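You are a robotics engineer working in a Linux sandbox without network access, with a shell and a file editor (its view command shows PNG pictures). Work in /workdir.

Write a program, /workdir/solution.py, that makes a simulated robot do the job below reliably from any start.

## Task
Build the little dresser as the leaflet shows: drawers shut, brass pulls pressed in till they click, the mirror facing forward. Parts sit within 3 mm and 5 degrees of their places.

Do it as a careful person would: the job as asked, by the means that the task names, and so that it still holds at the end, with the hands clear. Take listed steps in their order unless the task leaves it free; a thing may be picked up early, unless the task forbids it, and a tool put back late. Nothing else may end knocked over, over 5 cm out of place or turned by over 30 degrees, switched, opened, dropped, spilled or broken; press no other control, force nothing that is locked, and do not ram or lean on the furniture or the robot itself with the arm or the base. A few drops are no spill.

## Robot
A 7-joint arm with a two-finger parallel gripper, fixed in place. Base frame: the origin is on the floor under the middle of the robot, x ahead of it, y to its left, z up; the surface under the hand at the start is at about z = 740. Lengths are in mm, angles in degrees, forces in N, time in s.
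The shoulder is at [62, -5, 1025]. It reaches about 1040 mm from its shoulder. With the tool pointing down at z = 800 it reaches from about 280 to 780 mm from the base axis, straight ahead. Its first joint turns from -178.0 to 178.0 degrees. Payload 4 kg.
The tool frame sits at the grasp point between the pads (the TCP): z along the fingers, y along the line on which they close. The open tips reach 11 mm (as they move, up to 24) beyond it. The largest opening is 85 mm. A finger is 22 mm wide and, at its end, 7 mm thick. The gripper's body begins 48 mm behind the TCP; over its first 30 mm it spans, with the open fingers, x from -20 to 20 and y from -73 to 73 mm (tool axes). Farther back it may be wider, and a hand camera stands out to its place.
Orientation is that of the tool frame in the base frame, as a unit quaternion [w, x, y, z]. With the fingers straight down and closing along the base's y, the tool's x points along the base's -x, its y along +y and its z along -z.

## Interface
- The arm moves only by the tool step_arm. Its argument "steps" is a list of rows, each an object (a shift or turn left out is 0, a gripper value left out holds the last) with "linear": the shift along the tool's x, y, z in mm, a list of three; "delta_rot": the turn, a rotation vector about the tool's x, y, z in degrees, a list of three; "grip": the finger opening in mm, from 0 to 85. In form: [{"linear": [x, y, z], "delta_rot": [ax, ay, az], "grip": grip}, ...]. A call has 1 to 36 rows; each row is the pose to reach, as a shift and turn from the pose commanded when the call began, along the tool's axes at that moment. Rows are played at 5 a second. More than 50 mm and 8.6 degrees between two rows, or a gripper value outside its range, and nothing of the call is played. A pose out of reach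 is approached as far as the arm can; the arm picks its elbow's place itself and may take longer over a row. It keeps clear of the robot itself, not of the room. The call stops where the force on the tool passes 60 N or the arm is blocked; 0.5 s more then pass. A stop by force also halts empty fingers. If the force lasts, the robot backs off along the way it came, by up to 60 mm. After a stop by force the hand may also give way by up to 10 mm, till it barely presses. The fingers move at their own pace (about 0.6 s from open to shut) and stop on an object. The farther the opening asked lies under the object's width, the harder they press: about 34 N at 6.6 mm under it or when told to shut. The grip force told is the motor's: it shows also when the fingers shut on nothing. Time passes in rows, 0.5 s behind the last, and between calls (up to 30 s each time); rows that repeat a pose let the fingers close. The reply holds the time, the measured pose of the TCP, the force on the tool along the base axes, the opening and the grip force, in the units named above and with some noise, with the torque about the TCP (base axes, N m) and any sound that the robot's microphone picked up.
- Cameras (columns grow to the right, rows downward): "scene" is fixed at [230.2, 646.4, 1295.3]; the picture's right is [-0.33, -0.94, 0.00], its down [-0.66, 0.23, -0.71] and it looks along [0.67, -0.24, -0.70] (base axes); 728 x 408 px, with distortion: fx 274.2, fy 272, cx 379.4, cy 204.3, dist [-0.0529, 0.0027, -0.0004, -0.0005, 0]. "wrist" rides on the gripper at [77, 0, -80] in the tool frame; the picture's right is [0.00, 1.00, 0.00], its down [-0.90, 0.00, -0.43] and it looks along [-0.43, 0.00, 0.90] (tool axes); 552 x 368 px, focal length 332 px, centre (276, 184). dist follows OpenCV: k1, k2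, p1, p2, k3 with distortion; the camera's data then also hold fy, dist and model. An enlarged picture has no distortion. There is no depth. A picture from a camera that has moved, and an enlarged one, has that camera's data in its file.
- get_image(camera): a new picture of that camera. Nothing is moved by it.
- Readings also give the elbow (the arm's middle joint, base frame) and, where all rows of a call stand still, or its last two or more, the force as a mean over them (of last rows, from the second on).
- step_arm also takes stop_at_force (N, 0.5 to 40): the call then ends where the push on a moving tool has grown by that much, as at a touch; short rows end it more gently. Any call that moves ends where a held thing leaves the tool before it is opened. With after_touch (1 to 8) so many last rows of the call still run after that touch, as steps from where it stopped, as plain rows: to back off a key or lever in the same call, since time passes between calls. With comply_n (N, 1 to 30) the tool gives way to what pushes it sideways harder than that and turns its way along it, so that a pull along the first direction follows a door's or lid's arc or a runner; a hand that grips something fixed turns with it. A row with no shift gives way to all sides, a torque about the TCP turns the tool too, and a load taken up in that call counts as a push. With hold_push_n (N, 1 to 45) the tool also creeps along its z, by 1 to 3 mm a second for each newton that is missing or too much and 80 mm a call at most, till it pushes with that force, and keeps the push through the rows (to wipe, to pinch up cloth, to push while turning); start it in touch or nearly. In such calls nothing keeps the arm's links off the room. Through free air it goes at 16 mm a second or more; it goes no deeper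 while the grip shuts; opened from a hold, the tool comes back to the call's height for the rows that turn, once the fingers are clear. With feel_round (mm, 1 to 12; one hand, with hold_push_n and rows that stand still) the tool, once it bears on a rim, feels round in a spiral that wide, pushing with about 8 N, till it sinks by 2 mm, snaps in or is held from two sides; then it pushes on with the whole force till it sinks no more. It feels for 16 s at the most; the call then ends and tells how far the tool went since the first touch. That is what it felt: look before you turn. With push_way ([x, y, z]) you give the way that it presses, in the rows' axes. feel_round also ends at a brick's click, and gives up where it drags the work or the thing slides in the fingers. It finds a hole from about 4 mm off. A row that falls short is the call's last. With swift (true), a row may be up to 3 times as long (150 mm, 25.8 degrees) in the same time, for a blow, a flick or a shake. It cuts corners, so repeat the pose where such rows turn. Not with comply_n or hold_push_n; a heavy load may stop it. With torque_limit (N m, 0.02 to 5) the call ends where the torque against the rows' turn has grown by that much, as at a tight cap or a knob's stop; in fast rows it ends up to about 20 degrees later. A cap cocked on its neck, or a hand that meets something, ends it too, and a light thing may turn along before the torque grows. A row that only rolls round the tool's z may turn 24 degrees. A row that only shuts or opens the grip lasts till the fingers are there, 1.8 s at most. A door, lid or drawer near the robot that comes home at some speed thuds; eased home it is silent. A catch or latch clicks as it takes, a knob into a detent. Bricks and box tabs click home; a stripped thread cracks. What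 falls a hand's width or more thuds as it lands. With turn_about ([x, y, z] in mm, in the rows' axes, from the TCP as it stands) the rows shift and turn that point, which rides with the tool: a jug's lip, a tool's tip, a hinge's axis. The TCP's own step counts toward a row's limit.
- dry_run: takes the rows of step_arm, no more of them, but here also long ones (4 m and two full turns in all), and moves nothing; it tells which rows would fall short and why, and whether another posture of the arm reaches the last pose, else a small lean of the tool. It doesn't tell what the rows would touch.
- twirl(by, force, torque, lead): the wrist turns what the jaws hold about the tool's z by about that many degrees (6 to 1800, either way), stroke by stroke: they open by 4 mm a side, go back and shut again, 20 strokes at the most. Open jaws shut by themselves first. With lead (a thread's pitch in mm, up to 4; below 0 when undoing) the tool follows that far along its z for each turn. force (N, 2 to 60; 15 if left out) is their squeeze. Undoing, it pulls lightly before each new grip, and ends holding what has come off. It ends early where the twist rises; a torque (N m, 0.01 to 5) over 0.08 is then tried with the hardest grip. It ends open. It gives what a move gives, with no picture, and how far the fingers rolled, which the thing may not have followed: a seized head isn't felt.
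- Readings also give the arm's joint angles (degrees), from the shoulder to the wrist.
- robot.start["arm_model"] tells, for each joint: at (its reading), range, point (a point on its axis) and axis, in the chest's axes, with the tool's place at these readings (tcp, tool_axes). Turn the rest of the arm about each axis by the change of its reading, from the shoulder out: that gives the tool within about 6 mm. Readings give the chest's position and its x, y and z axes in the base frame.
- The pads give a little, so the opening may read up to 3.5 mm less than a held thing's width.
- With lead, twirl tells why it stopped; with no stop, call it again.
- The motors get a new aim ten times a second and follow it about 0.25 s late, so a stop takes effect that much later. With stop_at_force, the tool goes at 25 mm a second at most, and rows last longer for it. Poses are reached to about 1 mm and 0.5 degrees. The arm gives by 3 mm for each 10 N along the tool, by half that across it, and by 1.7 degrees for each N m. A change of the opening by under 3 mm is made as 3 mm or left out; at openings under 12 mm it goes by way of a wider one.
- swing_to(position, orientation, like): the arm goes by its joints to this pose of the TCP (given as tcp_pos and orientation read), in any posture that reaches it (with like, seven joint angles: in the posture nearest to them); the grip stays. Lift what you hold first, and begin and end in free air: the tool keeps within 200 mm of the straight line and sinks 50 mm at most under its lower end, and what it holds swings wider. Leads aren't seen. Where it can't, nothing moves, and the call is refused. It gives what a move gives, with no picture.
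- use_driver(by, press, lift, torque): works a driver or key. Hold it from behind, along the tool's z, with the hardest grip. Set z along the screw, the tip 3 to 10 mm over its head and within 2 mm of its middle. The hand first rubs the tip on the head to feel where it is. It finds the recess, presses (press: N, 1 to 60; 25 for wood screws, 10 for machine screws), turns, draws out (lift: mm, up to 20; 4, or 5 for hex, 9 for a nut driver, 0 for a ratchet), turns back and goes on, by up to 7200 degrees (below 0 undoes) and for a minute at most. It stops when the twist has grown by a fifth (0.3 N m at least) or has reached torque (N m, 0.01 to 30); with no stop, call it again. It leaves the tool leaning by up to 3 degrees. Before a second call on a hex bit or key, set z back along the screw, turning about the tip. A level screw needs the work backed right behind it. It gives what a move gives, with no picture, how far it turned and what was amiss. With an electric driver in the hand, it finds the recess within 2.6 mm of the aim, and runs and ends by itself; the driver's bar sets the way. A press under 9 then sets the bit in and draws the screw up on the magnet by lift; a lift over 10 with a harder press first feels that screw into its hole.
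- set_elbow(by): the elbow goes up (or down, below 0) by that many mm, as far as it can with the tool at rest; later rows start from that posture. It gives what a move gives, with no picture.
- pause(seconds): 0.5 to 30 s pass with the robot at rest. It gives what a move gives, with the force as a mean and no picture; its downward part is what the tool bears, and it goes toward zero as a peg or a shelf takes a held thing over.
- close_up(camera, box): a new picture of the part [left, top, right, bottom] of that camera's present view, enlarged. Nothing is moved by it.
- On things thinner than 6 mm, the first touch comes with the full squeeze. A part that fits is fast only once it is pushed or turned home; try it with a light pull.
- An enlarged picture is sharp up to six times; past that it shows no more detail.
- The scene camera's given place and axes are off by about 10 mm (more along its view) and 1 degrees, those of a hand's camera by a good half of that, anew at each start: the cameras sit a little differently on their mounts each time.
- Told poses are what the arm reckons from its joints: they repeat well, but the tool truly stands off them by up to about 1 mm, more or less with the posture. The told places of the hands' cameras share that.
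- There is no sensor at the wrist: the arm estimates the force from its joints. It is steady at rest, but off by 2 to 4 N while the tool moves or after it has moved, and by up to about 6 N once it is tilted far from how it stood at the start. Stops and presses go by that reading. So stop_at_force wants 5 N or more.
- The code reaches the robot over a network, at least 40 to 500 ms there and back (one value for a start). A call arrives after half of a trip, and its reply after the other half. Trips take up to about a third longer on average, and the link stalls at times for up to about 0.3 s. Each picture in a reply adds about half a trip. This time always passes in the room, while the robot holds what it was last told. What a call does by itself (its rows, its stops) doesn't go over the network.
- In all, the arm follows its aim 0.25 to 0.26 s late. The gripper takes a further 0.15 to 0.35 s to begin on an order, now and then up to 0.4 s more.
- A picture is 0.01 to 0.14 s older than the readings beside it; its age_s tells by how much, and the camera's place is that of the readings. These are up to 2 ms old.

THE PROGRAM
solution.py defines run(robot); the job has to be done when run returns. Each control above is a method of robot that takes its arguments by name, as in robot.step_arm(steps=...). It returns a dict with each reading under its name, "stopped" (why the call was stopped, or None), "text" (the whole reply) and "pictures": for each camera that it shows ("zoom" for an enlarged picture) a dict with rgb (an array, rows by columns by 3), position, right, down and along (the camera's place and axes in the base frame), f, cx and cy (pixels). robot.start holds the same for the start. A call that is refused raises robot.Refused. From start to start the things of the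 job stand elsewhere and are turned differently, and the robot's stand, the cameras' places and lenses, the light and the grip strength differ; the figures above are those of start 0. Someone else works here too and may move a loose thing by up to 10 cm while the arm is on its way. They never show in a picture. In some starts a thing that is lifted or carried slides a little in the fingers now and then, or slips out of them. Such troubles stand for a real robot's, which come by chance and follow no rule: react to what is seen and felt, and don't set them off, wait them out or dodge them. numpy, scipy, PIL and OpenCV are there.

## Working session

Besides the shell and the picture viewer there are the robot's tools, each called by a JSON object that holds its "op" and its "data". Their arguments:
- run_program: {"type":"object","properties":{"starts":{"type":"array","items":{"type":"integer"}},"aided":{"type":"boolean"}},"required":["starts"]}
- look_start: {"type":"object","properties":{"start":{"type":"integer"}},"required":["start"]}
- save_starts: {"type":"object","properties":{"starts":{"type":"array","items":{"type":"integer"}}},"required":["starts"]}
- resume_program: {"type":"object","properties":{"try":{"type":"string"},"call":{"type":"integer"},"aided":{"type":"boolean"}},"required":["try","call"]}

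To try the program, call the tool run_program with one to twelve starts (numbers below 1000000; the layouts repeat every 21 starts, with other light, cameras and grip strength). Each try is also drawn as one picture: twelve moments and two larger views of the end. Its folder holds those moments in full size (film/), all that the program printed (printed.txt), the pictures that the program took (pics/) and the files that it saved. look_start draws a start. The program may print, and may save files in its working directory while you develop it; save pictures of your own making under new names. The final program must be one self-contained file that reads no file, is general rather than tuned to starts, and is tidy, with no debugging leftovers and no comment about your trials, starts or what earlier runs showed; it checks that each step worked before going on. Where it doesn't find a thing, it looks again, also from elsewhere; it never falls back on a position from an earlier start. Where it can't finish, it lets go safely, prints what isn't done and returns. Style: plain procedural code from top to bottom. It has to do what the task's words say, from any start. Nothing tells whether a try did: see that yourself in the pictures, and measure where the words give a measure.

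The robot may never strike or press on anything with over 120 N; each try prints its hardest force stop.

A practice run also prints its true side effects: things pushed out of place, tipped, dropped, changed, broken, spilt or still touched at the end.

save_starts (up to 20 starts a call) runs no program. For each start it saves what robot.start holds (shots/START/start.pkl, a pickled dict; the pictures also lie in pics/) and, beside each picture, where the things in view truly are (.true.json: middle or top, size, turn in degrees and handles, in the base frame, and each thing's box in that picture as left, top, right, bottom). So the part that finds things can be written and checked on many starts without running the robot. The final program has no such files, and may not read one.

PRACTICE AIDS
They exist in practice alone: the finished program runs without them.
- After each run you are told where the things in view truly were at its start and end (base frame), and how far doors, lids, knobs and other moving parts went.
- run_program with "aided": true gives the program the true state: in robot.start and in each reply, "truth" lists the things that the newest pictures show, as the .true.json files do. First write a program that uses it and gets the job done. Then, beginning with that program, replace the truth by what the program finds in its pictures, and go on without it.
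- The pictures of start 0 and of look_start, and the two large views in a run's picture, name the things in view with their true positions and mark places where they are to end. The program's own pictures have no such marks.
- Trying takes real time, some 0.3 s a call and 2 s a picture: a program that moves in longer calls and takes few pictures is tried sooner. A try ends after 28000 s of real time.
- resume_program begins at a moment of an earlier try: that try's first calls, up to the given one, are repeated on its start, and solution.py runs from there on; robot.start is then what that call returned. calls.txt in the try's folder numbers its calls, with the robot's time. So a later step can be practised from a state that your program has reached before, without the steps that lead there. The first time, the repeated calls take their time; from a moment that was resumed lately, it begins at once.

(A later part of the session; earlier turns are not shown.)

```bash
cd /workdir; cat src/d_sight.py
```

```text
# ---------------------------------------------------------------- seeing

# Each colour as a line of points (log red/green, log green/blue), with the table's grey at zero.
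HUES = {GREY: [(-0.01, 0), (0.03, 0.04)], GREEN: [(-0.11, 0.06), (-0.45, 0.25)],
        RED: [(0.36, 0.1), (0.58, 0.3), (0.68, 0.6), (0.85, 1.4)],
        PALE: [(0.17, 0.26), (0.27, 0.42), (0.36, 0.4), (0.42, 0.6)],
        PURPLE: [(0.4, -0.15), (1.2, -0.3)], BRASS: [(0.17, 0.6), (0.3, 1.0), (0.45, 1.7)]}


def colour_table():
    """How likely each colour is, over a grid of hues in steps of 0.02 from -1."""
    grid = np.stack(np.meshgrid(*2 * [np.arange(150) * 0.02 - 1], indexing="ij"), 2)
    distance = []
    for line in HUES.values():
        points = np.concatenate([np.linspace(a, b, 20) for a, b in zip(line, line[1:])])
        distance.append(np.linalg.norm((grid[:, :, None] - points) * (1, 0.7), axis=3).min(2))
    likely = np.exp((np.min(distance, 0) - distance) / 0.025)
    likely /= likely.sum(0)
    return np.stack([*likely, np.full((150, 150), 0.5)], 2).astype(np.float32)


def colour_at(boxes, points):
    """The colour of the box that each point lies in, or -1."""
    inside = ((points[:, None] > boxes[:, 0:6:2]) & (points[:, None] < boxes[:, 1:6:2])).all(2)
    return np.where(inside.any(1), boxes[inside.argmax(1), 6], -1)


def box_edges(boxes):
    """Points on the outer edges and colour borders: places, ways, ways out, and edge numbers."""
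    found = [np.zeros((0, 9))]
    for box, axis, i, j in product(boxes, range(3), (0, 1), (0, 1)):
        u, v = (axis + 1) % 3, (axis + 2) % 3
        low, high = box[2 * axis] + 1, box[2 * axis + 1] - 1
        count = int((high - low) / 1.5)
        points = np.zeros((max(count, 0), 3))
        points[:, axis] = low + (np.arange(count) + 0.5) / max(count, 1) * (high - low)
        points[:, u], points[:, v] = box[2 * u + i], box[2 * v + j]
        corners = np.array([0.3 * (a * np.eye(3)[u] + b * np.eye(3)[v])
                            for a, b in product((-1, 1), repeat=2)])
        around = np.array([colour_at(boxes, points + corner) for corner in corners])
        filled = (around >= 0).sum(0)
        keep = (filled == 1) | ((filled < 4) & (around > box[6]).any(0))
        found.append(np.c_[points, np.tile(np.eye(3)[axis], (len(points), 1)),
                           (around < 0).T @ corners][keep])
    points, ways, outward = np.split(np.concatenate(found), 3, axis=1)
    numbers = np.unique(np.c_[points * (1 - ways), outward].round(1), axis=0, return_inverse=True)[1]
    return points, ways, outward, numbers.ravel()


def box_skin(boxes):
    """Points spread over the outer faces: places, normals as long as their areas, and colours."""
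    found = []
    for box, axis, end in product(boxes, range(3), (0, 1)):
        low, size = box[0:6:2], box[1:6:2] - box[0:6:2]
        area = size.prod() / size[axis]
        count = int(4 * np.sqrt(area)) + 1
        shares = np.insert((np.arange(1, count + 1)[:, None] * (0.7549, 0.5698)) % 1, axis, end, 1)
        points, normal = low + shares * size, (2 * end - 1) * np.eye(3)[axis]
        rows = np.c_[points, np.tile([*normal * area / count, box[6]], (count, 1))]
        found.append(rows[colour_at(boxes, points + 0.1 * normal) < 0])
    rows = np.concatenate(found)
    return rows[:, :3], rows[:, 3:6], rows[:, 6].astype(int)


COLOUR_TABLE = colour_table()
SKINS = {kind: box_skin(boxes) for kind, boxes in BOXES.items()}
# A pull is round: it has no edges to go by.
EDGES = {kind: box_edges(boxes[:0] if kind == "pull" else boxes) for kind, boxes in BOXES.items()}


def hues(rgb):
    logs = np.log(cv2.GaussianBlur(rgb.astype(np.float32), (0, 0), 0.7) + 6)
    return logs[..., :2] - logs[..., 1:]


def white_of(rgb):
    """The hue of the grey things in a picture."""
    all_hues = hues(rgb)[rgb.min(2) > 50]
    white = np.array([0, 0.05])
    for width in (0.12, 0.08, 0.05):
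        white = np.median(all_hues[np.abs(all_hues - white).max(1) < width], 0)
    return white


def project(view, points):
    """The pixels of points that are given in the camera's frame."""
    return view.centre + view.focus * points[..., :2] / np.maximum(points[..., 2:], 1)


def view_of(shot):
    """A picture with its camera, its colours and its gradients; the fingers are blanked out."""
    told = pose(shot["position"])
    told[:3, :3] = Rotation.from_matrix(np.c_[shot["right"], shot["down"], shot["along"]]).as_matrix()
    view = SimpleNamespace(told=told, tool=told @ inverse(MOUNT), focus=shot["f"], rgb=shot["rgb"],
                           centre=np.array([shot["cx"], shot["cy"]]) - 0.5)
    covered = np.zeros(view.rgb.shape[:2], np.uint8)
    for box in hand_boxes(state.reply["gripper_width"]):
        if box[4] > -60:
            corners = apply(inverse(MOUNT @ state.camera_error), list(product(*box[:6].reshape(3, 2))))
            cv2.fillConvexPoly(covered, cv2.convexHull(project(view, corners).astype(np.int32)), 1)
    view.free = cv2.dilate(covered, np.ones((7, 7), np.uint8)) == 0
    view.free[[0, 1, -2, -1]] = view.free[:, [0, 1, -2, -1]] = False
    cells = np.clip((hues(view.rgb) - state.white + 1.01) / 0.02, 0, 149).astype(int)
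    view.colours = COLOUR_TABLE[cells[..., 0], cells[..., 1]]
    view.colours[~view.free] = 0.4
    smooth = cv2.GaussianBlur(view.rgb.astype(np.float32), (0, 0), 0.6)
    level = cv2.GaussianBlur(smooth.mean(2), (0, 0), 6)[..., None] + 25
    view.slopes = [cv2.Scharr(smooth, -1, *order) / 32 / level * view.free[..., None]
                   for order in ((1, 0), (0, 1))]
    return view


def look(box=None):
    """A view from the hand camera, or an enlarged part of it."""
    if box is None:
        view = view_of(state.robot.get_image(camera="wrist")["pictures"]["wrist"])
    else:
        view = view_of(state.robot.close_up(camera="wrist", box=box)["pictures"]["zoom"])
    state.aim = view.tool
    if state.held:
        state.poses[state.held] = view.tool @ state.grasp
    return view


def camera_of(view):
    return view.told @ state.camera_error


def pixels_of(view, points):
    return project(view, apply(inverse(camera_of(view)), points))


def rays_of(view, pixels):
    """The points that these pixels show at a depth of 1."""
    flat = (np.reshape(pixels, (-1, 2)) - view.centre) / view.focus
    return apply(camera_of(view), np.c_[flat, np.ones(len(flat))])


def pixel_index(view, pixels):
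    """Row and column of the nearest pixels; those outside fall on the blanked border."""
    spots = np.clip(np.rint(pixels), 0, np.array(view.free.shape[::-1]) - 1).astype(int)
    return spots[..., 1], spots[..., 0]


def cast(eye, points, things):
    """Where rays from the eye through the points first hit (1 is at the point), and what colour."""
    rays = points - eye
    first = np.where(rays[:, 2] < 0, (state.table - 2 - eye[2]) / np.minimum(rays[:, 2], -1e-6), 1e6)
    colour = np.full(len(rays), GREY)
    for name, frame in things.items():
        boxes = boxes_of(name)
        start, ways = apply(inverse(frame), eye), rays @ frame[:3, :3] + 1e-9
        low, high = ((boxes[:, i:6:2] - start) / ways[:, None] for i in (0, 1))
        enter, leave = np.minimum(low, high).max(2), np.maximum(low, high).min(2)
        enter[(enter >= leave) | (enter < 0)] = np.inf
        nearer = enter.min(1) < first
        first[nearer], colour[nearer] = enter.min(1)[nearer], boxes[enter.argmin(1), 6][nearer]
    return first, colour


def things_near(point, distance=260):
    return {name: frame for name, frame in state.poses.items()
            if np.linalg.norm(frame[:2, 3] - point[:2]) < distance or name == state.held}


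def edge_lines(name, things, view, reach):
    """Short search lines across those edges of one of the things that should show in a view.

    Along each line, `evidence` tells how well an edge between the expected colours shows.
    """
    points, ways, outward, numbers = EDGES[kind_of(name)]
    camera, frame = camera_of(view), things[name]
    seen = apply(inverse(camera) @ frame, points)
    pixels = project(view, seen)
    along = project(view, apply(inverse(camera) @ frame, points + ways)) - pixels
    length = np.linalg.norm(along, axis=1) + 1e-9
    spaced = np.diff(np.floor(np.cumsum(np.minimum(length * 1.5 / 5, 1))), prepend=0) > 0
    keep = np.nonzero(spaced & view.free[pixel_index(view, pixels)] & (seen[:, 2] > 30))[0]
    keep = keep[cast(camera[:3, 3], apply(frame, (points + outward)[keep]), things)[0] > 0.999]
    if len(keep) < 4:
        return None
    seen, pixels, along = seen[keep], pixels[keep], along[keep] / length[keep, None]
    edge = numbers[keep] + 1000 * list(things).index(name)
    normal = along[:, ::-1] * (-1, 1)

    probes = pixels + np.array([-3.5, -1.2, 1.2, 3.5])[:, None, None] * normal
    beyond_a, a, b, beyond_b = cast(camera[:3, 3], rays_of(view, probes), things)[1].reshape(4, -1)
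    stride = 0.5 if reach <= 8 else 1.0
    steps = np.arange(-int(reach), int(reach) + 0.1, stride)
    spots = (pixels[:, None] + steps[:, None] * normal[:, None]).astype(np.float32)
    gx, gy = (sum(cv2.remap(slope, (spots + by * along[:, None]).astype(np.float32), None,
                            cv2.INTER_LINEAR) for by in (-1.5, 0, 1.5)) / 3 for slope in view.slopes)
    across = np.linalg.norm(gx * normal[:, None, :1] + gy * normal[:, None, 1:], axis=2)
    strength = across ** 3 / ((gx ** 2 + gy ** 2).sum(2) + 1e-6)
    before, after = (pixel_index(view, spots + by * normal[:, None]) for by in (-2, 2))
    a0, a1, b0, b1 = (view.colours[(*at, colour[:, None])] for colour in (a, b) for at in (before, after))
    border = np.maximum(a0 * (1 - a1) * (a != GREY)[:, None], b1 * (1 - b0) * (b != GREY)[:, None])
    agreement = np.where((a == b)[:, None], 0.5 * np.maximum(a0, a1), border)
    evidence = strength / (strength + 0.05) * (0.15 + 0.85 * agreement)
    keep = (a != b) | ((a == beyond_a) & (b == beyond_b))
    return SimpleNamespace(view=view, steps=steps, **{key: value[keep] for key, value in dict(
        seen=seen, pixels=pixels, normal=normal, edge=edge,
        strength=strength, evidence=evidence, border=a != b).items()})


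def sensitivity(lines, pivot):
    """How many pixels each edge point moves along its line per mm and per degree at the pivot."""
    x, y, z = lines.seen.T
    nx, ny = lines.normal.T
    to_pivot = inverse(pivot) @ camera_of(lines.view)
    way = (np.c_[nx, ny, -(nx * x + ny * y) / z] * (lines.view.focus / z)[:, None]) @ to_pivot[:3, :3].T
    return np.c_[way, np.radians(np.cross(apply(to_pivot, lines.seen), way))]


def nearest_edges(lines, width):
    """For each line the offset of the likeliest edge, and how much it counts."""
    left, middle, right = lines.strength[:, :-2], lines.strength[:, 1:-1], lines.strength[:, 2:]
    worth = lines.evidence[:, 1:-1] * ((middle >= left) & (middle > right))
    best = np.arange(len(worth)), (worth / (1 + (lines.steps[1:-1] / width) ** 2)).argmax(1)
    fine = 0.5 * (left - right)[best] / np.minimum((left - 2 * middle + right)[best], -1e-9)
    return lines.steps[1:-1][best[1]] + np.clip(fine, -1, 1) * np.diff(lines.steps)[0], worth[best]


def with_riders(name, frame):
    """A thing's pose, with those of the parts that are in it or on it."""
    return {name: frame, **{part: frame @ place for part, place in state.riders.get(name, {}).items()}}


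def note(name, frame):
    """Notes where a thing is; what rides on it goes along."""
    state.poses.update(with_riders(name, frame))
    for stand, riders in state.riders.items():
        if name in riders:
            riders[name] = inverse(state.poses[stand]) @ frame


def fit(name, frame, views, spread, pivot=None, alone=False):
    """Fits a thing's edges to the views, from a guess that may be off by `spread` at the pivot.

    The edges of what rides on it count too, unless it is fitted `alone`.  Gives the pose, the
    share of the expected edges that were found there, and the matches.
    """
    pivot = frame if pivot is None else pivot
    spread = np.array(spread, float)
    error = np.zeros(6)

    def lines_now(scale):
        group = with_riders(name, moved(pivot, error) @ inverse(pivot) @ frame)
        things = {**things_near(frame[:3, 3]), **group}
        doubt = 2.5 * scale * (spread[:3].max() + 1.5 * spread[3:].max())
        found = [edge_lines(part, things, view, np.clip(doubt * view.focus / np.linalg.norm(
            middle_of(part, place) - view.told[:3, 3]), 5, 60))
            for part, place in group.items() for view in views if part == name or not alone]
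        return [(lines, sensitivity(lines, moved(pivot, error))) for lines in found
                if lines and len(lines.seen)]

    for scale in (1, 0.6, 0.3, 0.12):
        trials = state.random.normal(size=(1200, 6)) * spread * scale
        trials[:300] *= 0.3
        score = -0.5 * (((error + trials) / spread) ** 2).sum(1)
        for lines, slope in lines_now(scale):
            moves = slope @ trials.T
            width = np.maximum(0.3 * moves.std(1), 0.8)[:, None, None]
            fade = 1 + ((lines.steps[:, None] - lines.steps) / width) ** 2
            cells = np.rint((moves - lines.steps[0]) / np.diff(lines.steps)[0]).astype(int)
            score += 2 * np.take_along_axis((lines.evidence[:, None] / fade).max(2),
                                            np.clip(cells, 0, len(lines.steps) - 1), 1).sum(0)
        error += trials[np.argsort(-score)[:4]].mean(0)

    for width in (2.5, 1.5, 1.2):
        matches = [(lines, slope, *nearest_edges(lines, width)) for lines, slope in lines_now(0)]
        if not matches:
            return frame, 0, []
        slope, gap, worth = (np.concatenate(column) for column in list(zip(*matches))[1:])
        scale = np.concatenate([m[0].view.focus / m[0].seen[:, 2] for m in matches])
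        noise = np.hypot(0.5, 0.25 * scale)
        # Each edge may be off as a whole, by its rounding or its lighting.
        edge = np.unique(np.concatenate([m[0].edge for m in matches]), return_inverse=True)[1]
        terms = np.c_[slope, np.eye(edge.max() + 1)[edge] * np.hypot(0.2, 0.2 * scale)[:, None]]
        firmness = np.r_[spread ** -2, np.ones(edge.max() + 1)]
        step = np.zeros(6)
        for _ in range(5):
            weight = 4 * worth / (1 + ((gap - slope @ step) / (width * noise)) ** 2) ** 2
            step = np.linalg.solve(terms.T * weight @ terms + np.diag(firmness), terms.T @ (weight * gap)
                                   - firmness * np.pad(error, (0, edge.max() + 1)))[:6]
        error += step
    border = np.concatenate([m[0].border for m in matches])
    hit = (np.abs(gap - slope @ step) < 2.2 * noise) & (worth > np.where(border, 0.15, 0.08))
    counts = np.where(border, 1, 0.3)
    return moved(pivot, error) @ inverse(pivot) @ frame, counts @ hit / (counts.sum() + 2), matches


def colour_match(name, frame, view, moves=np.zeros((1, 3)), rays=300):
    """How well a view shows the colours of a thing at this pose, for each of some small shifts."""
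    things = with_riders(name, frame)
    targets = []
    for part, place in things.items():
        boxes = boxes_of(part)
        picks = boxes[state.random.integers(len(boxes), size=rays // len(things))]
        targets.append(apply(place, state.random.uniform(picks[:, 0:6:2] - 8, picks[:, 1:6:2] + 8)))
    targets = np.concatenate(targets)
    colour = cast(camera_of(view)[:3, 3], targets, things)[1]
    middle = middle_of(name, frame)
    pixels = pixels_of(view, targets) + (pixels_of(view, middle + moves) - pixels_of(view, middle))[:, None]
    weight = (colour != GLASS) / np.maximum(np.bincount(colour)[colour], rays / 12)
    return view.colours[(*pixel_index(view, pixels), colour)] @ weight / max(weight.sum(), 2)


def best_view(point, views):
    """The view that shows the surroundings of a point most freely."""
    ring = point + 70 * np.array(list(product((-1, -0.4, 0.4, 1), (-1, -0.4, 0.4, 1), (0,))))
    return max(views, key=lambda view: view.free[pixel_index(view, pixels_of(view, ring))].mean()
               - np.linalg.norm(view.told[:3, 3] - point) / 3000)


def search(name, views, around, radius):
    """A few poses on the table, best first, at which the views show the colours of a thing."""
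    rest = RESTING.get(kind_of(name), np.eye(4))
    middle = middle_of(name, rest)
    group = with_riders(name, rest)
    own = np.setdiff1d(np.concatenate([boxes_of(part)[:, 6] for part in group]), (GREY, GLASS))
    others = obstacles(without=[*group, "table", "leaflet"])
    square = np.array(list(product(np.linspace(-1, 1, 9), np.linspace(-1, 1, 9), (0,))))
    found = []
    for x, y in product(np.arange(-radius, radius + 1, 50), repeat=2):
        spot = np.array([around[0] + x, around[1] + y, state.table + middle[2]])
        if (not 180 < np.linalg.norm((spot - state.shoulder)[:2]) < 950
                or clearance(shift(*spot), np.array([[-1, 1, -1, 1, -99, 1]]), others) < 0):
            continue
        view = best_view(spot, views)
        at = pixel_index(view, pixels_of(view, spot + max(35, middle[2]) * square))
        if (view.colours[at][:, own.astype(int)].sum(1) * view.free[at]).mean() > 0.08:
            for yaw in range(0, 360, 10):
                frame = shift(*spot) @ turn(z=yaw) @ shift(*-middle) @ rest
                scores = colour_match(name, frame, view, 24 * square)
                found.append((scores.max(), shift(*24 * square[scores.argmax()]) @ frame))
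    distinct = []
    for score, frame in sorted(found, key=lambda entry: -entry[0]):
        if score < 0.55 or len(distinct) == 4:
            break
        if (all(d > 40 or a > 35 for d, a in (apart(frame, other) for other in distinct))
                and clearance(frame, boxes_of(name), others) > -12):
            distinct.append(frame)
    return distinct


def face_right_way(name, view):
    """Turns the noted top or pull holder half round if its holes or pins show on the other side."""
    def fitness(frame):
        if name == "top":
            holes = pixels_of(view, apply(frame, list(product((-72, -68, 68, 72), (35, 39), (20,)))))
            return -view.rgb[pixel_index(view, holes)][view.free[pixel_index(view, holes)], 0].mean()
        heads = apply(frame, list(product((-46, -34, -6, 6, 34, 46), (-10, -7), (16,))))
        return view.colours[pixel_index(view, pixels_of(view, heads))][:, BRASS].mean()

    if name in ("top", "pull holder"):
        note(name, max(state.poses[name], state.poses[name] @ turn(z=180), key=fitness))


def find(name, views, around, radius):
    """Looks for a thing on the table and notes its pose; tells whether it was found."""
    best_merit, best = 0.9 if name == "leaflet" else 1.25, None
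    for frame in search(name, views, around, radius):
        view = best_view(middle_of(name, frame), views)
        for spread in ((6, 6, 2, 0.4, 0.4, 4), (2, 2, 2, 0.4, 0.4, 1.5)):
            frame, share, _ = fit(name, frame, [view], spread)
        merit = share + colour_match(name, frame, view, rays=2000)[0]
        if merit > best_merit:
            best_merit, best = merit, (frame, view)
    if best:
        note(name, best[0])
        face_right_way(name, best[1])
    return best is not None


def pad_middle(view):
    """How far beside the TCP the pads' middle shows, by the lines where rubber and metal meet."""
    opening = state.reply["gripper_width"]
    lines = []
    for side in (-1, 1):
        y, z = np.meshgrid(side * (opening / 2 + np.arange(-1, 4.5, 0.1)),
                           tips(opening) - np.arange(10, 30))
        pixels = pixels_of(view, apply(view.tool, np.stack([np.full(y.shape, 11), y, z], 2)))
        light = cv2.remap(view.rgb.mean(2), pixels.astype(np.float32), None, cv2.INTER_CUBIC).mean(0)
        lines.append(np.average(y[0], weights=np.maximum(np.gradient(light), 1e-3) ** 3))
    return np.mean(lines)


def solve_camera(sightings, plinth):
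    """The camera's error on its mount and the plinth's pose that suit the fits of all views."""
    def misses(x):
        found = []
        for frame, (lines, _, gap, worth) in sightings:
            to_camera = inverse(moved(lines.view.told, x[:6])) @ moved(plinth, x[6:])
            seen = apply(to_camera @ inverse(frame) @ camera_of(lines.view), lines.seen)
            miss = ((project(lines.view, seen) - lines.pixels) * lines.normal).sum(1) - gap
            found.append(miss * np.sqrt(worth))
        return found

    spread = np.array([3, 3, 3, 0.3, 0.3, 0.3, 20, 20, 0.5, 0.03, 0.03, 5])
    x = least_squares(lambda x: np.concatenate([*misses(x), x / spread]), np.zeros(12),
                      loss="soft_l1", f_scale=0.7).x
    return moved(np.eye(4), x[:6]), moved(plinth, x[6:]), max(np.median(np.abs(m)) for m in misses(x))


def upright(frame):
    return shift(*frame[:3, 3]) @ turn(z=bearing(frame[:3, 0]))


def resting(name, frame):
    """The nearest pose in which the thing rests on the table."""
    return (shift(z=state.table - frame[2, 3]) @ upright(frame)
            @ RESTING.get(kind_of(name), np.eye(4)))
```

```bash
cd /workdir; cat src/dd_loose.py src/e_round.py
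```

```text
# ---------------------------------------------------------------- seeing a part in any pose

QUARTER_TURNS = np.array([turn(*by) for by in Rotation.create_group("O").as_rotvec(degrees=True)])
RIMS = np.array([(radius * np.cos(angle), y, radius * np.sin(angle))
                 for radius, y in ((6.5, -14), (7.55, -13.55), (8, -12.5), (8, -1.5), (7.55, -0.45), (6.5, 0),
                                   (2.7, 7), (1.8, 8))
                 for angle in np.arange(40) * np.pi / 20])


def near(points, spot):
    """Whether these points lie within the ground that is searched round a spot."""
    return np.linalg.norm((points - spot)[..., :2], axis=-1) < 200


def spread_out(image, radii):
    """Lets the peaks of an image fade out over these radii."""
    return np.max([cv2.dilate(image, cv2.getStructuringElement(cv2.MORPH_ELLIPSE, (2 * r + 1,) * 2))
                   * np.float32(1 - i / len(radii)) for i, r in enumerate(radii)], 0)


def backdrop(name, view):
    """By pixel, how far off the known things apart from this one are, and their colours near it."""
    things = {other: frame for other, frame in state.poses.items() if other != name}
    height, width = view.free.shape
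    grid = np.stack(np.meshgrid(np.arange(1.5, width, 4), np.arange(1.5, height, 4)), 2)
    depth, colour = (cv2.resize(np.float32(found).reshape(grid.shape[:2]), (width, height),
                                interpolation=cv2.INTER_NEAREST)
                     for found in cast(camera_of(view)[:3, 3], rays_of(view, grid), things))
    return depth, cv2.dilate(np.float32(colour[..., None] == np.arange(GLASS)), np.ones((7, 7)))


def patches(name, view):
    """The patches in a part's colours that no other known thing accounts for.

    Each has its pixels, and the place and area that it has if it lies on the known things.
    """
    depth, expected = backdrop(name, view)
    colours = view.colours[..., :GLASS] * (1 - expected) * view.free[..., None]
    own = colours[..., np.setdiff1d(SKINS[kind_of(name)][2], GLASS)].sum(2)
    core = cv2.morphologyEx(np.uint8(own > 0.5), cv2.MORPH_OPEN, np.ones((3, 3)))
    # At its rim a patch blends with the ground and looks pale.
    count, labels = cv2.connectedComponents(cv2.dilate(core, np.ones((5, 5))) & (own + colours[..., PALE] > 0.5))
    eye = camera_of(view)[:3, 3]
    found = []
    for label in range(1, count):
        at = np.nonzero(labels == label)
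        pixels, distance = np.column_stack(at[::-1]), np.median(depth[at]) - 8
        found.append(SimpleNamespace(pixels=pixels, area=len(pixels) * (distance / view.focus) ** 2,
                                     place=eye + distance * (rays_of(view, pixels.mean(0))[0] - eye)))
    return [patch for patch in found if 0.1 < patch.area / bulk_of(name) < 2.5]


def clues(name, view):
    """What a view shows that the known things, apart from this one, do not account for.

    `colours` tells by pixel and colour how much a surface there would explain, `edges` does so
    by pixel and direction, coarsely and finely, and `depth` tells how far off the known things are.
    """
    things = {other: frame for other, frame in state.poses.items() if other != name}
    depth, expected = backdrop(name, view)
    colours = view.colours - (view.colours[..., :GLASS] * expected).max(2, keepdims=True)
    colours[..., GLASS] = 0
    colours[~view.free] = 0

    explained = np.zeros(view.free.shape, np.uint8)
    for lines in filter(None, (edge_lines(other, things, view, 5) for other in things)):
        explained[pixel_index(view, lines.pixels)] = 1
    explained = cv2.dilate(explained, np.ones((6, 6), np.uint8))[..., None]
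    gx, gy = view.slopes
    across = np.stack([np.linalg.norm(gy * np.cos(angle) - gx * np.sin(angle), axis=2)
                       for angle in np.float32(np.arange(8) * np.pi / 8)], 2)
    strength = across ** 5 / ((gx ** 2 + gy ** 2).sum(2, keepdims=True) ** 2 + 1e-9)
    evidence = strength / (strength + 0.06)
    colours -= 1.5 * explained * evidence.max(2, keepdims=True)
    evidence *= 1 - np.float32(0.7) * explained
    edges = [(spread_out(evidence, radii) - 0.2) * view.free[..., None]
             for radii in ((1, 3, 5, 8), (0, 1, 2))]
    return SimpleNamespace(view=view, colours=colours, edges=edges,
                           depth=cv2.dilate(depth, np.ones((5, 5))))


def likeness(name, frames, all_clues, fine=True, most=600):
    """How well a part at each of these poses would account for the clues; goes by `most` points."""
    (points, normals, colours), (corners, ways, outward, _) = (
        [column[::len(column) // most + 1] for column in table[kind_of(name)]]
        for table in (SKINS, EDGES))
    skin_step, edge_step = (len(table[kind_of(name)][0]) // most + 1 for table in (SKINS, EDGES))
    scores = []
    for batch in np.array_split(frames, len(frames) * most // 100000 + 1):
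        score = 0
        for clue in all_clues:
            local = np.float32(inverse(camera_of(clue.view)) @ batch)
            axes, origin = local[:, :3, :3].transpose(0, 2, 1), local[:, None, :3, 3]
            eye = -origin @ local[:, :3, :3]

            seen = np.float32(points) @ axes + origin
            at = pixel_index(clue.view, project(clue.view, seen))
            area = np.maximum(eye[:, 0] @ normals.T - (points * normals).sum(1), 0)
            area *= (seen[..., 2] < clue.depth[at] + 8) / np.maximum(seen[..., 2], 20) ** 3
            score += 0.1 * skin_step * clue.view.focus ** 2 * (area * clue.colours[(*at, colours)]).sum(1)

            seen = np.float32(corners) @ axes + origin
            pixels = project(clue.view, seen)
            at = pixel_index(clue.view, pixels)
            dx, dy = np.moveaxis(project(clue.view, seen + np.float32(ways) @ axes) - pixels, 2, 0)
            shown = ((eye - corners) * outward > 0).any(2) & (seen[..., 2] < clue.depth[at] + 8)
            direction = np.rint(np.arctan2(dy, dx) * 8 / np.pi).astype(int) % 8
            score += 1.5 * edge_step * (np.hypot(dx, dy) * shown * clue.edges[fine][(*at, direction)]).sum(1)
        scores.append(score)
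    return np.concatenate(scores)


def jitter(frames, pivot, spread, count):
    """For each pose, itself and others that are shifted and turned at random at a point of the part."""
    steps = state.random.normal(size=(len(frames) * count, 6)) * spread
    steps *= state.random.uniform(0.2, 1.3, (len(steps), 1))
    steps[::count] = 0
    moves = np.tile(np.eye(4), (len(steps), 1, 1))
    moves[:, :3, :3] = Rotation.from_rotvec(steps[:, 3:], degrees=True).as_matrix()
    moves[:, :3, 3] = steps[:, :3]
    return np.repeat(frames, count, 0) @ pivot @ moves @ inverse(pivot)


def climb(name, frames, all_clues, pivot, spread, rounds, **detail):
    """Improves each of the poses by random steps that get smaller; gives them best first."""
    frames = np.reshape(frames, (-1, 4, 4))
    for scale in np.geomspace(1, 0.2, rounds):
        trials = jitter(frames, pivot, scale * np.array(spread), 30)
        scores = likeness(name, trials, all_clues, **detail).reshape(-1, 30)
        frames = trials[scores.argmax(1) + 30 * np.arange(len(frames))]
    return frames[np.argsort(-scores.max(1))]


def proof(name, frame, view):
    """How well the edges of a part show at this pose; a short edge counts nearly like a long one."""
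    lines = edge_lines(name, {**things_near(frame[:3, 3]), name: frame}, view, 5)
    if not lines or not len(lines.seen):
        return 0
    gap, worth = nearest_edges(lines, 1.5)
    noise = np.hypot(0.65, 0.33 * view.focus / lines.seen[:, 2])
    found = np.minimum(worth / np.where(lines.border, 0.35, 0.15), 1) * np.exp(-0.5 * (gap / noise) ** 2)
    _, edge, counts = np.unique(lines.edge, return_inverse=True, return_counts=True)
    return np.sum(np.where(lines.border, found - 0.55, found / 2 - 0.2) / np.sqrt(counts[edge]))


def fit_pull(name, starts, views, spread):
    """Fits the outline of a pull to the brass patch nearest to it in each view, from some guesses.

    Gives the pose, and by how many mm the outlines still differ.
    """
    ways = about("z", np.arange(32) * np.pi / 16)[:, :2, 0]
    middle = middle_of(name, starts[0])
    screens = {other: frame for other, frame in things_near(middle).items() if other != name}
    outlines = []
    for view in views:
        scale = view.focus / np.linalg.norm(middle - view.told[:3, 3])
        gap, pixels = min(((np.linalg.norm(patch.pixels - pixels_of(view, middle), axis=1).min() / scale,
                            patch.pixels) for patch in patches(name, view)),
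                          key=lambda entry: entry[0], default=(np.inf, None))
        if gap < 15:
            outlines.append((view, scale, (pixels @ ways.T).max(0) + 0.4))
    if not outlines:
        return starts[0], np.inf

    def pose_for(x, start):
        pivot = upright(start @ shift(*middle_of(name)))
        return moved(pivot, x * spread) @ inverse(pivot) @ start

    def misses(x, start, shown):
        rims = apply(pose_for(x, start), RIMS)
        return np.concatenate([((pixels_of(view, rims[seen]) @ ways.T).max(0) - reach) / scale
                               for (view, scale, reach), seen in zip(outlines, shown)] + [0.15 * x])

    def fitted(start, hiding):
        rims = apply(shift(z=0.7) @ start, RIMS)
        hits = [cast(camera_of(view)[:3, 3], rims, screens)[0] for view, _, _ in outlines]
        result = least_squares(misses, np.zeros(6), loss="soft_l1", f_scale=0.2, ftol=1e-4,
                               args=(start, [hit >= (min(hit.max(), 1) if hiding else 0) for hit in hits]))
        return pose_for(result.x, start), np.abs(result.fun[:-6]).mean()

    best = sorted((fitted(start, False) for start in starts), key=lambda entry: entry[1])
    return min((fitted(frame, True) for frame, _ in best[:4]), key=lambda entry: entry[1])


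def settled(name, frame):
    """A pull's pose, made exact if it about lies flat or stands on its face on a known surface."""
    head = apply(frame, (0, -7, 0))
    things = {other: place for other, place in things_near(head).items() if other != name}
    ground = max(head[2] - cast(head, head[None] - (0, 0, 1), things)[0][0], state.table)
    for tilt, height in ((0, 8), (90, 7)):
        exact = pose((*head[:2], ground + height), (0, 0, bearing(frame[:3, 1]) - 90)) @ turn(x=tilt)
        if abs(exact[:3, 1] @ frame[:3, 1]) > 0.96 and abs(head[2] - ground - height) < 2.5:
            return exact @ shift(y=7)
    return frame


def bedded(name, frame):
    """A part's pose, raised out of its support if it lies flat and seems to have sunk in."""
    flat = abs(frame[2, np.ptp(corners_of(name), axis=0).argmin()]) > 0.99
    frames = [shift(z=up) @ frame for up in np.arange(0, 6 * flat + 0.1, 0.25)]
    return frames[np.argmax(clearance(frames, boxes_of(name), obstacles(without=[name])) > -0.5)]


def locate_pull(name, views, spot):
    """The pose near a spot in which the views best show a pull, and how convincing that is."""
    found = [(view, [patch for patch in patches(name, view) if near(patch.place, spot)]) for view in views]
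    if not any(some for _, some in found):
        return None, 0
    spots = np.concatenate([patch.place + np.outer(np.linspace(0, 0.5, 80), view.told[:3, 3] - patch.place)
                            for view, some in found for patch in some])
    votes = -0.002 * spots[:, 2]
    for view, some in found:
        scale = view.focus / np.linalg.norm(spots - view.told[:3, 3], axis=1)
        votes += np.max([min(patch.area / 250, 1) / (1 + np.sum(
            (pixels_of(view, spots) - patch.pixels.mean(0)) ** 2, 1) / (5 * scale) ** 2)
            for patch in some] + [0 * votes], 0)
    starts = [pose(spots[votes.argmax()], (0, 0, yaw)) @ turn(x=tilt) @ shift(y=5)
              for tilt, step in ((0, 45), (45, 90), (90, 360)) for yaw in range(0, 360, step)]
    frame, miss = fit_pull(name, starts, views, (3, 3, 3, 25, 0, 25))
    return settled(name, frame), 1 - miss


def guesses(name, clue, count):
    """Random poses in which a fallen part could lie where a view shows its colours."""
    size = np.ptp(corners_of(name), axis=0)
    own = np.maximum(clue.colours[..., np.unique(SKINS[kind_of(name)][2])].max(2), 0)
    weight = cv2.GaussianBlur(own, (0, 0), np.median(size) / 10 + 1).ravel().astype(float) ** 2 + 1e-4
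    spots = state.random.choice(len(weight), count, p=weight / weight.sum())
    eye = camera_of(clue.view)[:3, 3]
    rays = rays_of(clue.view, np.column_stack(np.unravel_index(spots, own.shape)[::-1])) - eye
    ground = np.maximum(eye[2] + rays[:, 2] * clue.depth.ravel()[spots], state.table)

    chance = np.abs(QUARTER_TURNS[:, 2, :3]) @ (1 / size)
    faces = QUARTER_TURNS[state.random.choice(24, count, p=chance / chance.sum()), :3, :3]
    tilts = state.random.normal(size=(count, 3)) * state.random.choice((0, 10, 25), (count, 1))
    frames = np.tile(np.eye(4), (count, 1, 1))
    frames[:, :3, :3] = (about("z", state.random.uniform(0, 2 * np.pi, count))
                         @ Rotation.from_rotvec(tilts, degrees=True).as_matrix() @ faces)
    height = ground + np.abs(frames[:, 2, :3]) @ size / 2 + state.random.choice((0, 0, 20), count)
    frames[:, :3, 3] = eye + rays * ((height - eye[2]) / np.minimum(rays[:, 2], -0.1))[:, None]
    return frames @ shift(*-middle_of(name))


def coverage(name, frame, clue):
    """The area that a part at this pose would fill in a view, and the share of it that shows so."""
    view = clue.view
    pixels = pixels_of(view, corners_of(name, frame))
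    grid = np.stack(np.meshgrid(*np.linspace(pixels.min(0), pixels.max(0), 80).T), 2).reshape(-1, 2)
    at = pixel_index(view, grid)
    depth, colour = cast(camera_of(view)[:3, 3], rays_of(view, grid), {name: frame})
    shown = (colour != GREY) & (colour != GLASS) & (depth < clue.depth[at] + 8) & view.free[at]
    area = np.ptp(pixels, axis=0).prod() * np.sum((depth[shown] / view.focus) ** 2) / len(grid)
    return area, clue.colours[(*at, colour)][shown].sum() / max(shown.sum(), 1)


def locate(name, views, spot, guess=None):
    """The pose near a spot in which the views best show a part, and how convincing that is."""
    if kind_of(name) == "pull":
        return locate_pull(name, views, spot)
    all_clues = [clues(name, view) for view in views]
    pivot = shift(*middle_of(name))
    extent = np.ptp(corners_of(name), axis=0)
    size = np.linalg.norm(extent)
    others = obstacles(without=[name, "table"])

    def best_of(frames, count, **detail):
        scores = likeness(name, frames, all_clues, **detail)
        return frames[np.lexsort((-scores, ~near((frames @ pivot)[:, :3, 3], spot)))[:count]]

    def spread(share):
        return share * np.repeat((size, 90), 3)

    def fitted(frame):
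        frame = fit(name, frame, views, (3, 3, 3, 1.5, 1.5, 1.5), frame @ pivot)[0]
        sunk = max(-clearance(frame, boxes_of(name), others)[0],
                   state.table - apply(frame, SKINS[kind_of(name)][0])[:, 2].min())
        merit = np.mean([proof(name, frame, clue.view) + 2 * np.prod(coverage(name, frame, clue)) / size
                         for clue in all_clues])
        return frame, merit - 0.5 * max(sunk - 2.5, 0)

    frames = np.concatenate([best_of(guesses(name, clue, 5000), 15, fine=False, most=100)
                             for clue in all_clues])
    if guess is not None:
        frames = np.concatenate([frames, guess[None]])
    frames = climb(name, frames, all_clues, pivot, spread(0.1), 12, fine=False, most=150)
    # A part looks much the same when it is turned over.
    overturns = pivot @ QUARTER_TURNS @ inverse(pivot)
    frames = best_of((frames[:6:2, None] @ overturns).reshape(-1, 4, 4), 30, fine=False)
    frames = climb(name, frames, all_clues, pivot, spread(0.05), 10, fine=False, most=250)
    frames = climb(name, frames[:12], all_clues, pivot, spread(0.02), 10)
    found = [fitted(frame) for frame in frames[:6]]
    alike = np.abs(np.abs(QUARTER_TURNS[:, :3, :3]) @ extent - extent).max(1) < 0.1 * size
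    found += [fitted(frame) for frame in max(found, key=lambda entry: entry[1])[0] @ overturns[alike]]
    frame = max(found, key=lambda entry: entry[1])[0]
    areas, shares = np.transpose([coverage(name, frame, clue) for clue in all_clues])
    edges = fit(name, frame, views, np.full(6, 0.3))[1]
    return frame, max(areas @ shares / (areas.sum() + size), edges - 0.25)


# ---------------------------------------------------------------- looking round

LOOSE = ("plinth", "drawer 1", "drawer 2", "drawer 3", "top", "rack", "post holder", "pull holder",
         "leaflet")
SWEEPS = (np.linspace(-45, 85, 5), np.linspace(-70, 110, 7))


def viewpoint(point, heading, slant, distance):
    """The tool's pose from which the camera looks at a point, `slant` off the vertical."""
    tool = downward(heading, slant + 25.5)
    camera = tool @ MOUNT
    return shift(*(point - distance * camera[:3, 2] - camera[:3, 3])) @ tool


def views_from(tools, most=99):
    """Views from the first of these poses that the arm can get to."""
    views = []
    for tool in tools:
        if (len(views) < most and posture(tool)[1] > 3
                and room_along(tool[None], obstacles())[0] > 20 and travel(tool)):
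            views.append(look())
    return views


def views_of(name, frame, distance, most):
    """A few views from above of a thing at this pose, from ways that differ."""
    point = middle_of(name, frame)
    screens = {other: place for other, place in things_near(point).items()
               if other not in with_riders(name, frame)}
    outward = bearing(point - state.shoulder)
    views, ways = [], []
    for slant, heading in ((-5, 0), *product((-28, 25), (70, -70, 0, 110, -110, 35, -35, 150, -150))):
        tool = viewpoint(point, outward + heading, slant, distance)
        camera = tool @ MOUNT
        if (len(views) < most and all(way @ camera[:3, 2] < 0.93 for way in ways)
                and cast(camera[:3, 3], point[None], screens)[0] > 1 - 60 / distance
                and (found := views_from([tool]))):
            views += found
            ways.append(camera[:3, 2])
    return views


def keep_above(height):
    """Lifts the hand over a height above the table and keeps it there, since things stand unseen."""
    state.unseen = 0
    if height and apply(state.aim, hand_corners(state.opening))[:, 2].min() < state.table + height + 20:
        plain = shift(*state.aim[:3, 3]) @ downward(bearing(state.aim[:3, 3] - state.shoulder))
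        for tool, reach in product((state.aim, plain), (700, 550, 450)):
            if travel(waypoint(tool, state.table + height + 100, reach)):
                break
    state.unseen = height


def sweep(azimuths):
    """Views of the whole table, the near half first."""
    views = []
    for reach, slant, order in ((420, -5, 1), (720, 25, -1)):
        views += views_from([viewpoint(
            apply(turn(z=azimuth), (reach, 0, state.table)) + state.shoulder * (1, 1, 0),
            azimuth, slant, 530) for azimuth in azimuths[::order]])
    return views


def survey():
    """Sweeps the camera over the table until all things of the kit are found."""
    views = []
    for azimuths in SWEEPS:
        views += sweep(azimuths)
        missing = [name for name in LOOSE
                   if name not in state.poses and not find(name, views, state.shoulder, 900)]
        if not missing:
            break
    if set(missing) - {"leaflet"}:
        raise Trouble(f"not found: {', '.join(missing)}")
    state.unseen = 0
    return views


def find_again(name):
    """Looks for a thing that is no longer where it stood on the table; tells whether it was found."""
    before = state.poses[name]
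    middle = middle_of(name, before)
    keep_above(0 if name in STEPS else 180)
    views, found = [], False
    for distance, most, radius in ((480, 1, 150), (540, 3, 300)):
        if not found:
            views += views_of(name, before, distance, most)
            found = bool(views) and find(name, views, middle, radius)
    if found and name == "plinth" and apart(before, state.poses[name])[1] > 90:
        note(name, state.poses[name] @ turn(z=180))
    state.unseen = 0
    return found


def track_down(name, spot):
    """Looks for a part round a spot, from afar and then from near; gives its pose if it shows."""
    distance = 130 + np.linalg.norm(np.ptp(corners_of(name), axis=0))
    keep_above(150)
    views = views_of(name, shift(*spot[:2], state.table + 20) @ shift(*-middle_of(name)),
                     300 + distance / 2, 3)
    guess = None
    for _ in range(3):
        for stand in STOCK:
            place = state.poses[stand][:3, 3]
            if views and guess is None and near(place, spot) and not refine(stand, views, (5, 5, 0.5, 0.1, 0.1, 4)):
                find(stand, views, place, 100)
        frame, share = locate(name, views, spot, guess) if views else (None, 0)
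        if frame is None or not -5 < middle_of(name, frame)[2] - state.table < 330:
            break
        if guess is not None and np.linalg.norm(middle_of(name, frame) - spot) < 40:
            return frame if share > 0.3 and len(views) > 1 else None
        spot, guess, state.poses[name], state.unseen = middle_of(name, frame), frame, frame, 0
        close = views_of(name, frame, distance, 4)
        views = close if len(close) > 1 else close + views
        del state.poses[name]
    return None


def likely_spots(name):
    """Where a missing part last was, and then where sweeps over the table show its colours."""
    last = state.lost[name]
    yield last
    for azimuths in SWEEPS:
        keep_above(150)
        found = [patch for view in sweep(azimuths) for patch in patches(name, view)
                 if np.linalg.norm((patch.place - state.shoulder)[:2]) < 950]
        if "leaflet" in state.poses:
            leaflet = solids(state.poses["leaflet"], boxes_of("leaflet"))
            found = [patch for patch in found if patch.place[2] < state.table + 25
                     or clearance(shift(*patch.place), np.zeros((1, 6)), leaflet)[0] > 12]
        for _ in range(3):
            if found:
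                spot = max(found, key=lambda patch: min(patch.area / bulk_of(name), 0.7)
                           - np.linalg.norm(patch.place - last) / 1000).place
                found = [patch for patch in found if np.linalg.norm(patch.place - spot) > 100]
                yield spot


def seek(name):
    """Finds a missing part and notes how it lies."""
    frame = next((frame for frame in (track_down(name, spot) for spot in likely_spots(name))
                  if frame is not None), None)
    state.unseen = 0
    if frame is None:
        raise Impasse(f"the {name} is not to be found")
    del state.lost[name]
    note(name, tidied(name, bedded(name, frame) if name in PANELS else frame))
    if kind_of(name) == "pull" and state.poses[name][2, 2] > 0.9999:
        state.stances[name] = np.eye(4)


def calibrate():
    """Finds how the camera sits on the hand, from views of the plinth from all sides."""
    for _ in range(3):
        plinth = resting("plinth", state.poses["plinth"])
        outward = bearing(plinth[:3, 3] - state.shoulder)
        views = views_from([viewpoint(
            apply(shift(*plinth[:3, 3]) @ turn(z=outward), (x, y, 0)), outward + heading, slant, distance)
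            for heading, slant, distance, x, y in (
                (130, 0, 320, 0, 0), (90, -25, 350, 0, -50), (45, 0, 290, -50, 40),
                (0, 15, 310, 50, -60), (0, -25, 400, 0, 70), (-45, -25, 350, -60, -40),
                (-90, 5, 300, 60, 30), (-130, -15, 330, 0, 0), (-60, -20, 200, -30, -50),
                (0, -20, 190, 50, 40), (60, -20, 200, -40, 50))])
        sightings = []
        for view in views:
            frame = fit("plinth", plinth, [view], (9, 9, 5, 0.8, 0.8, 1.5))[0]
            frame, share, matches = fit("plinth", frame, [view], (2, 2, 2, 0.5, 0.5, 0.5))
            if share > 0.5:
                sightings.append((frame, matches[0]))
        if len(sightings) >= max(4, len(views) - 1):
            error, plinth, miss = solve_camera(sightings, plinth)
            if miss < 0.6:
                state.camera_error = error
                state.pad_middle = np.median([pad_middle(view) for view in views])
                return note("plinth", resting("plinth", plinth))
        if not find_again("plinth"):
            break
    raise Trouble("the views of the plinth do not agree")


def refine(name, views, spread=(2.5, 2.5, 0.7, 0.15, 0.15, 1)):
    """Measures a thing on the table anew; tells whether it is still about where it was."""
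    before = resting(name, state.poses[name])
    frame, share, _ = fit(name, before, views, spread)
    if share < 0.65 and name == "rack":
        frame, share, _ = max((frame, share, None), fit(name, before, views, spread, alone=True),
                              key=lambda result: result[1])
    if share > 0.5:
        note(name, frame)
    return share > 0.5
```

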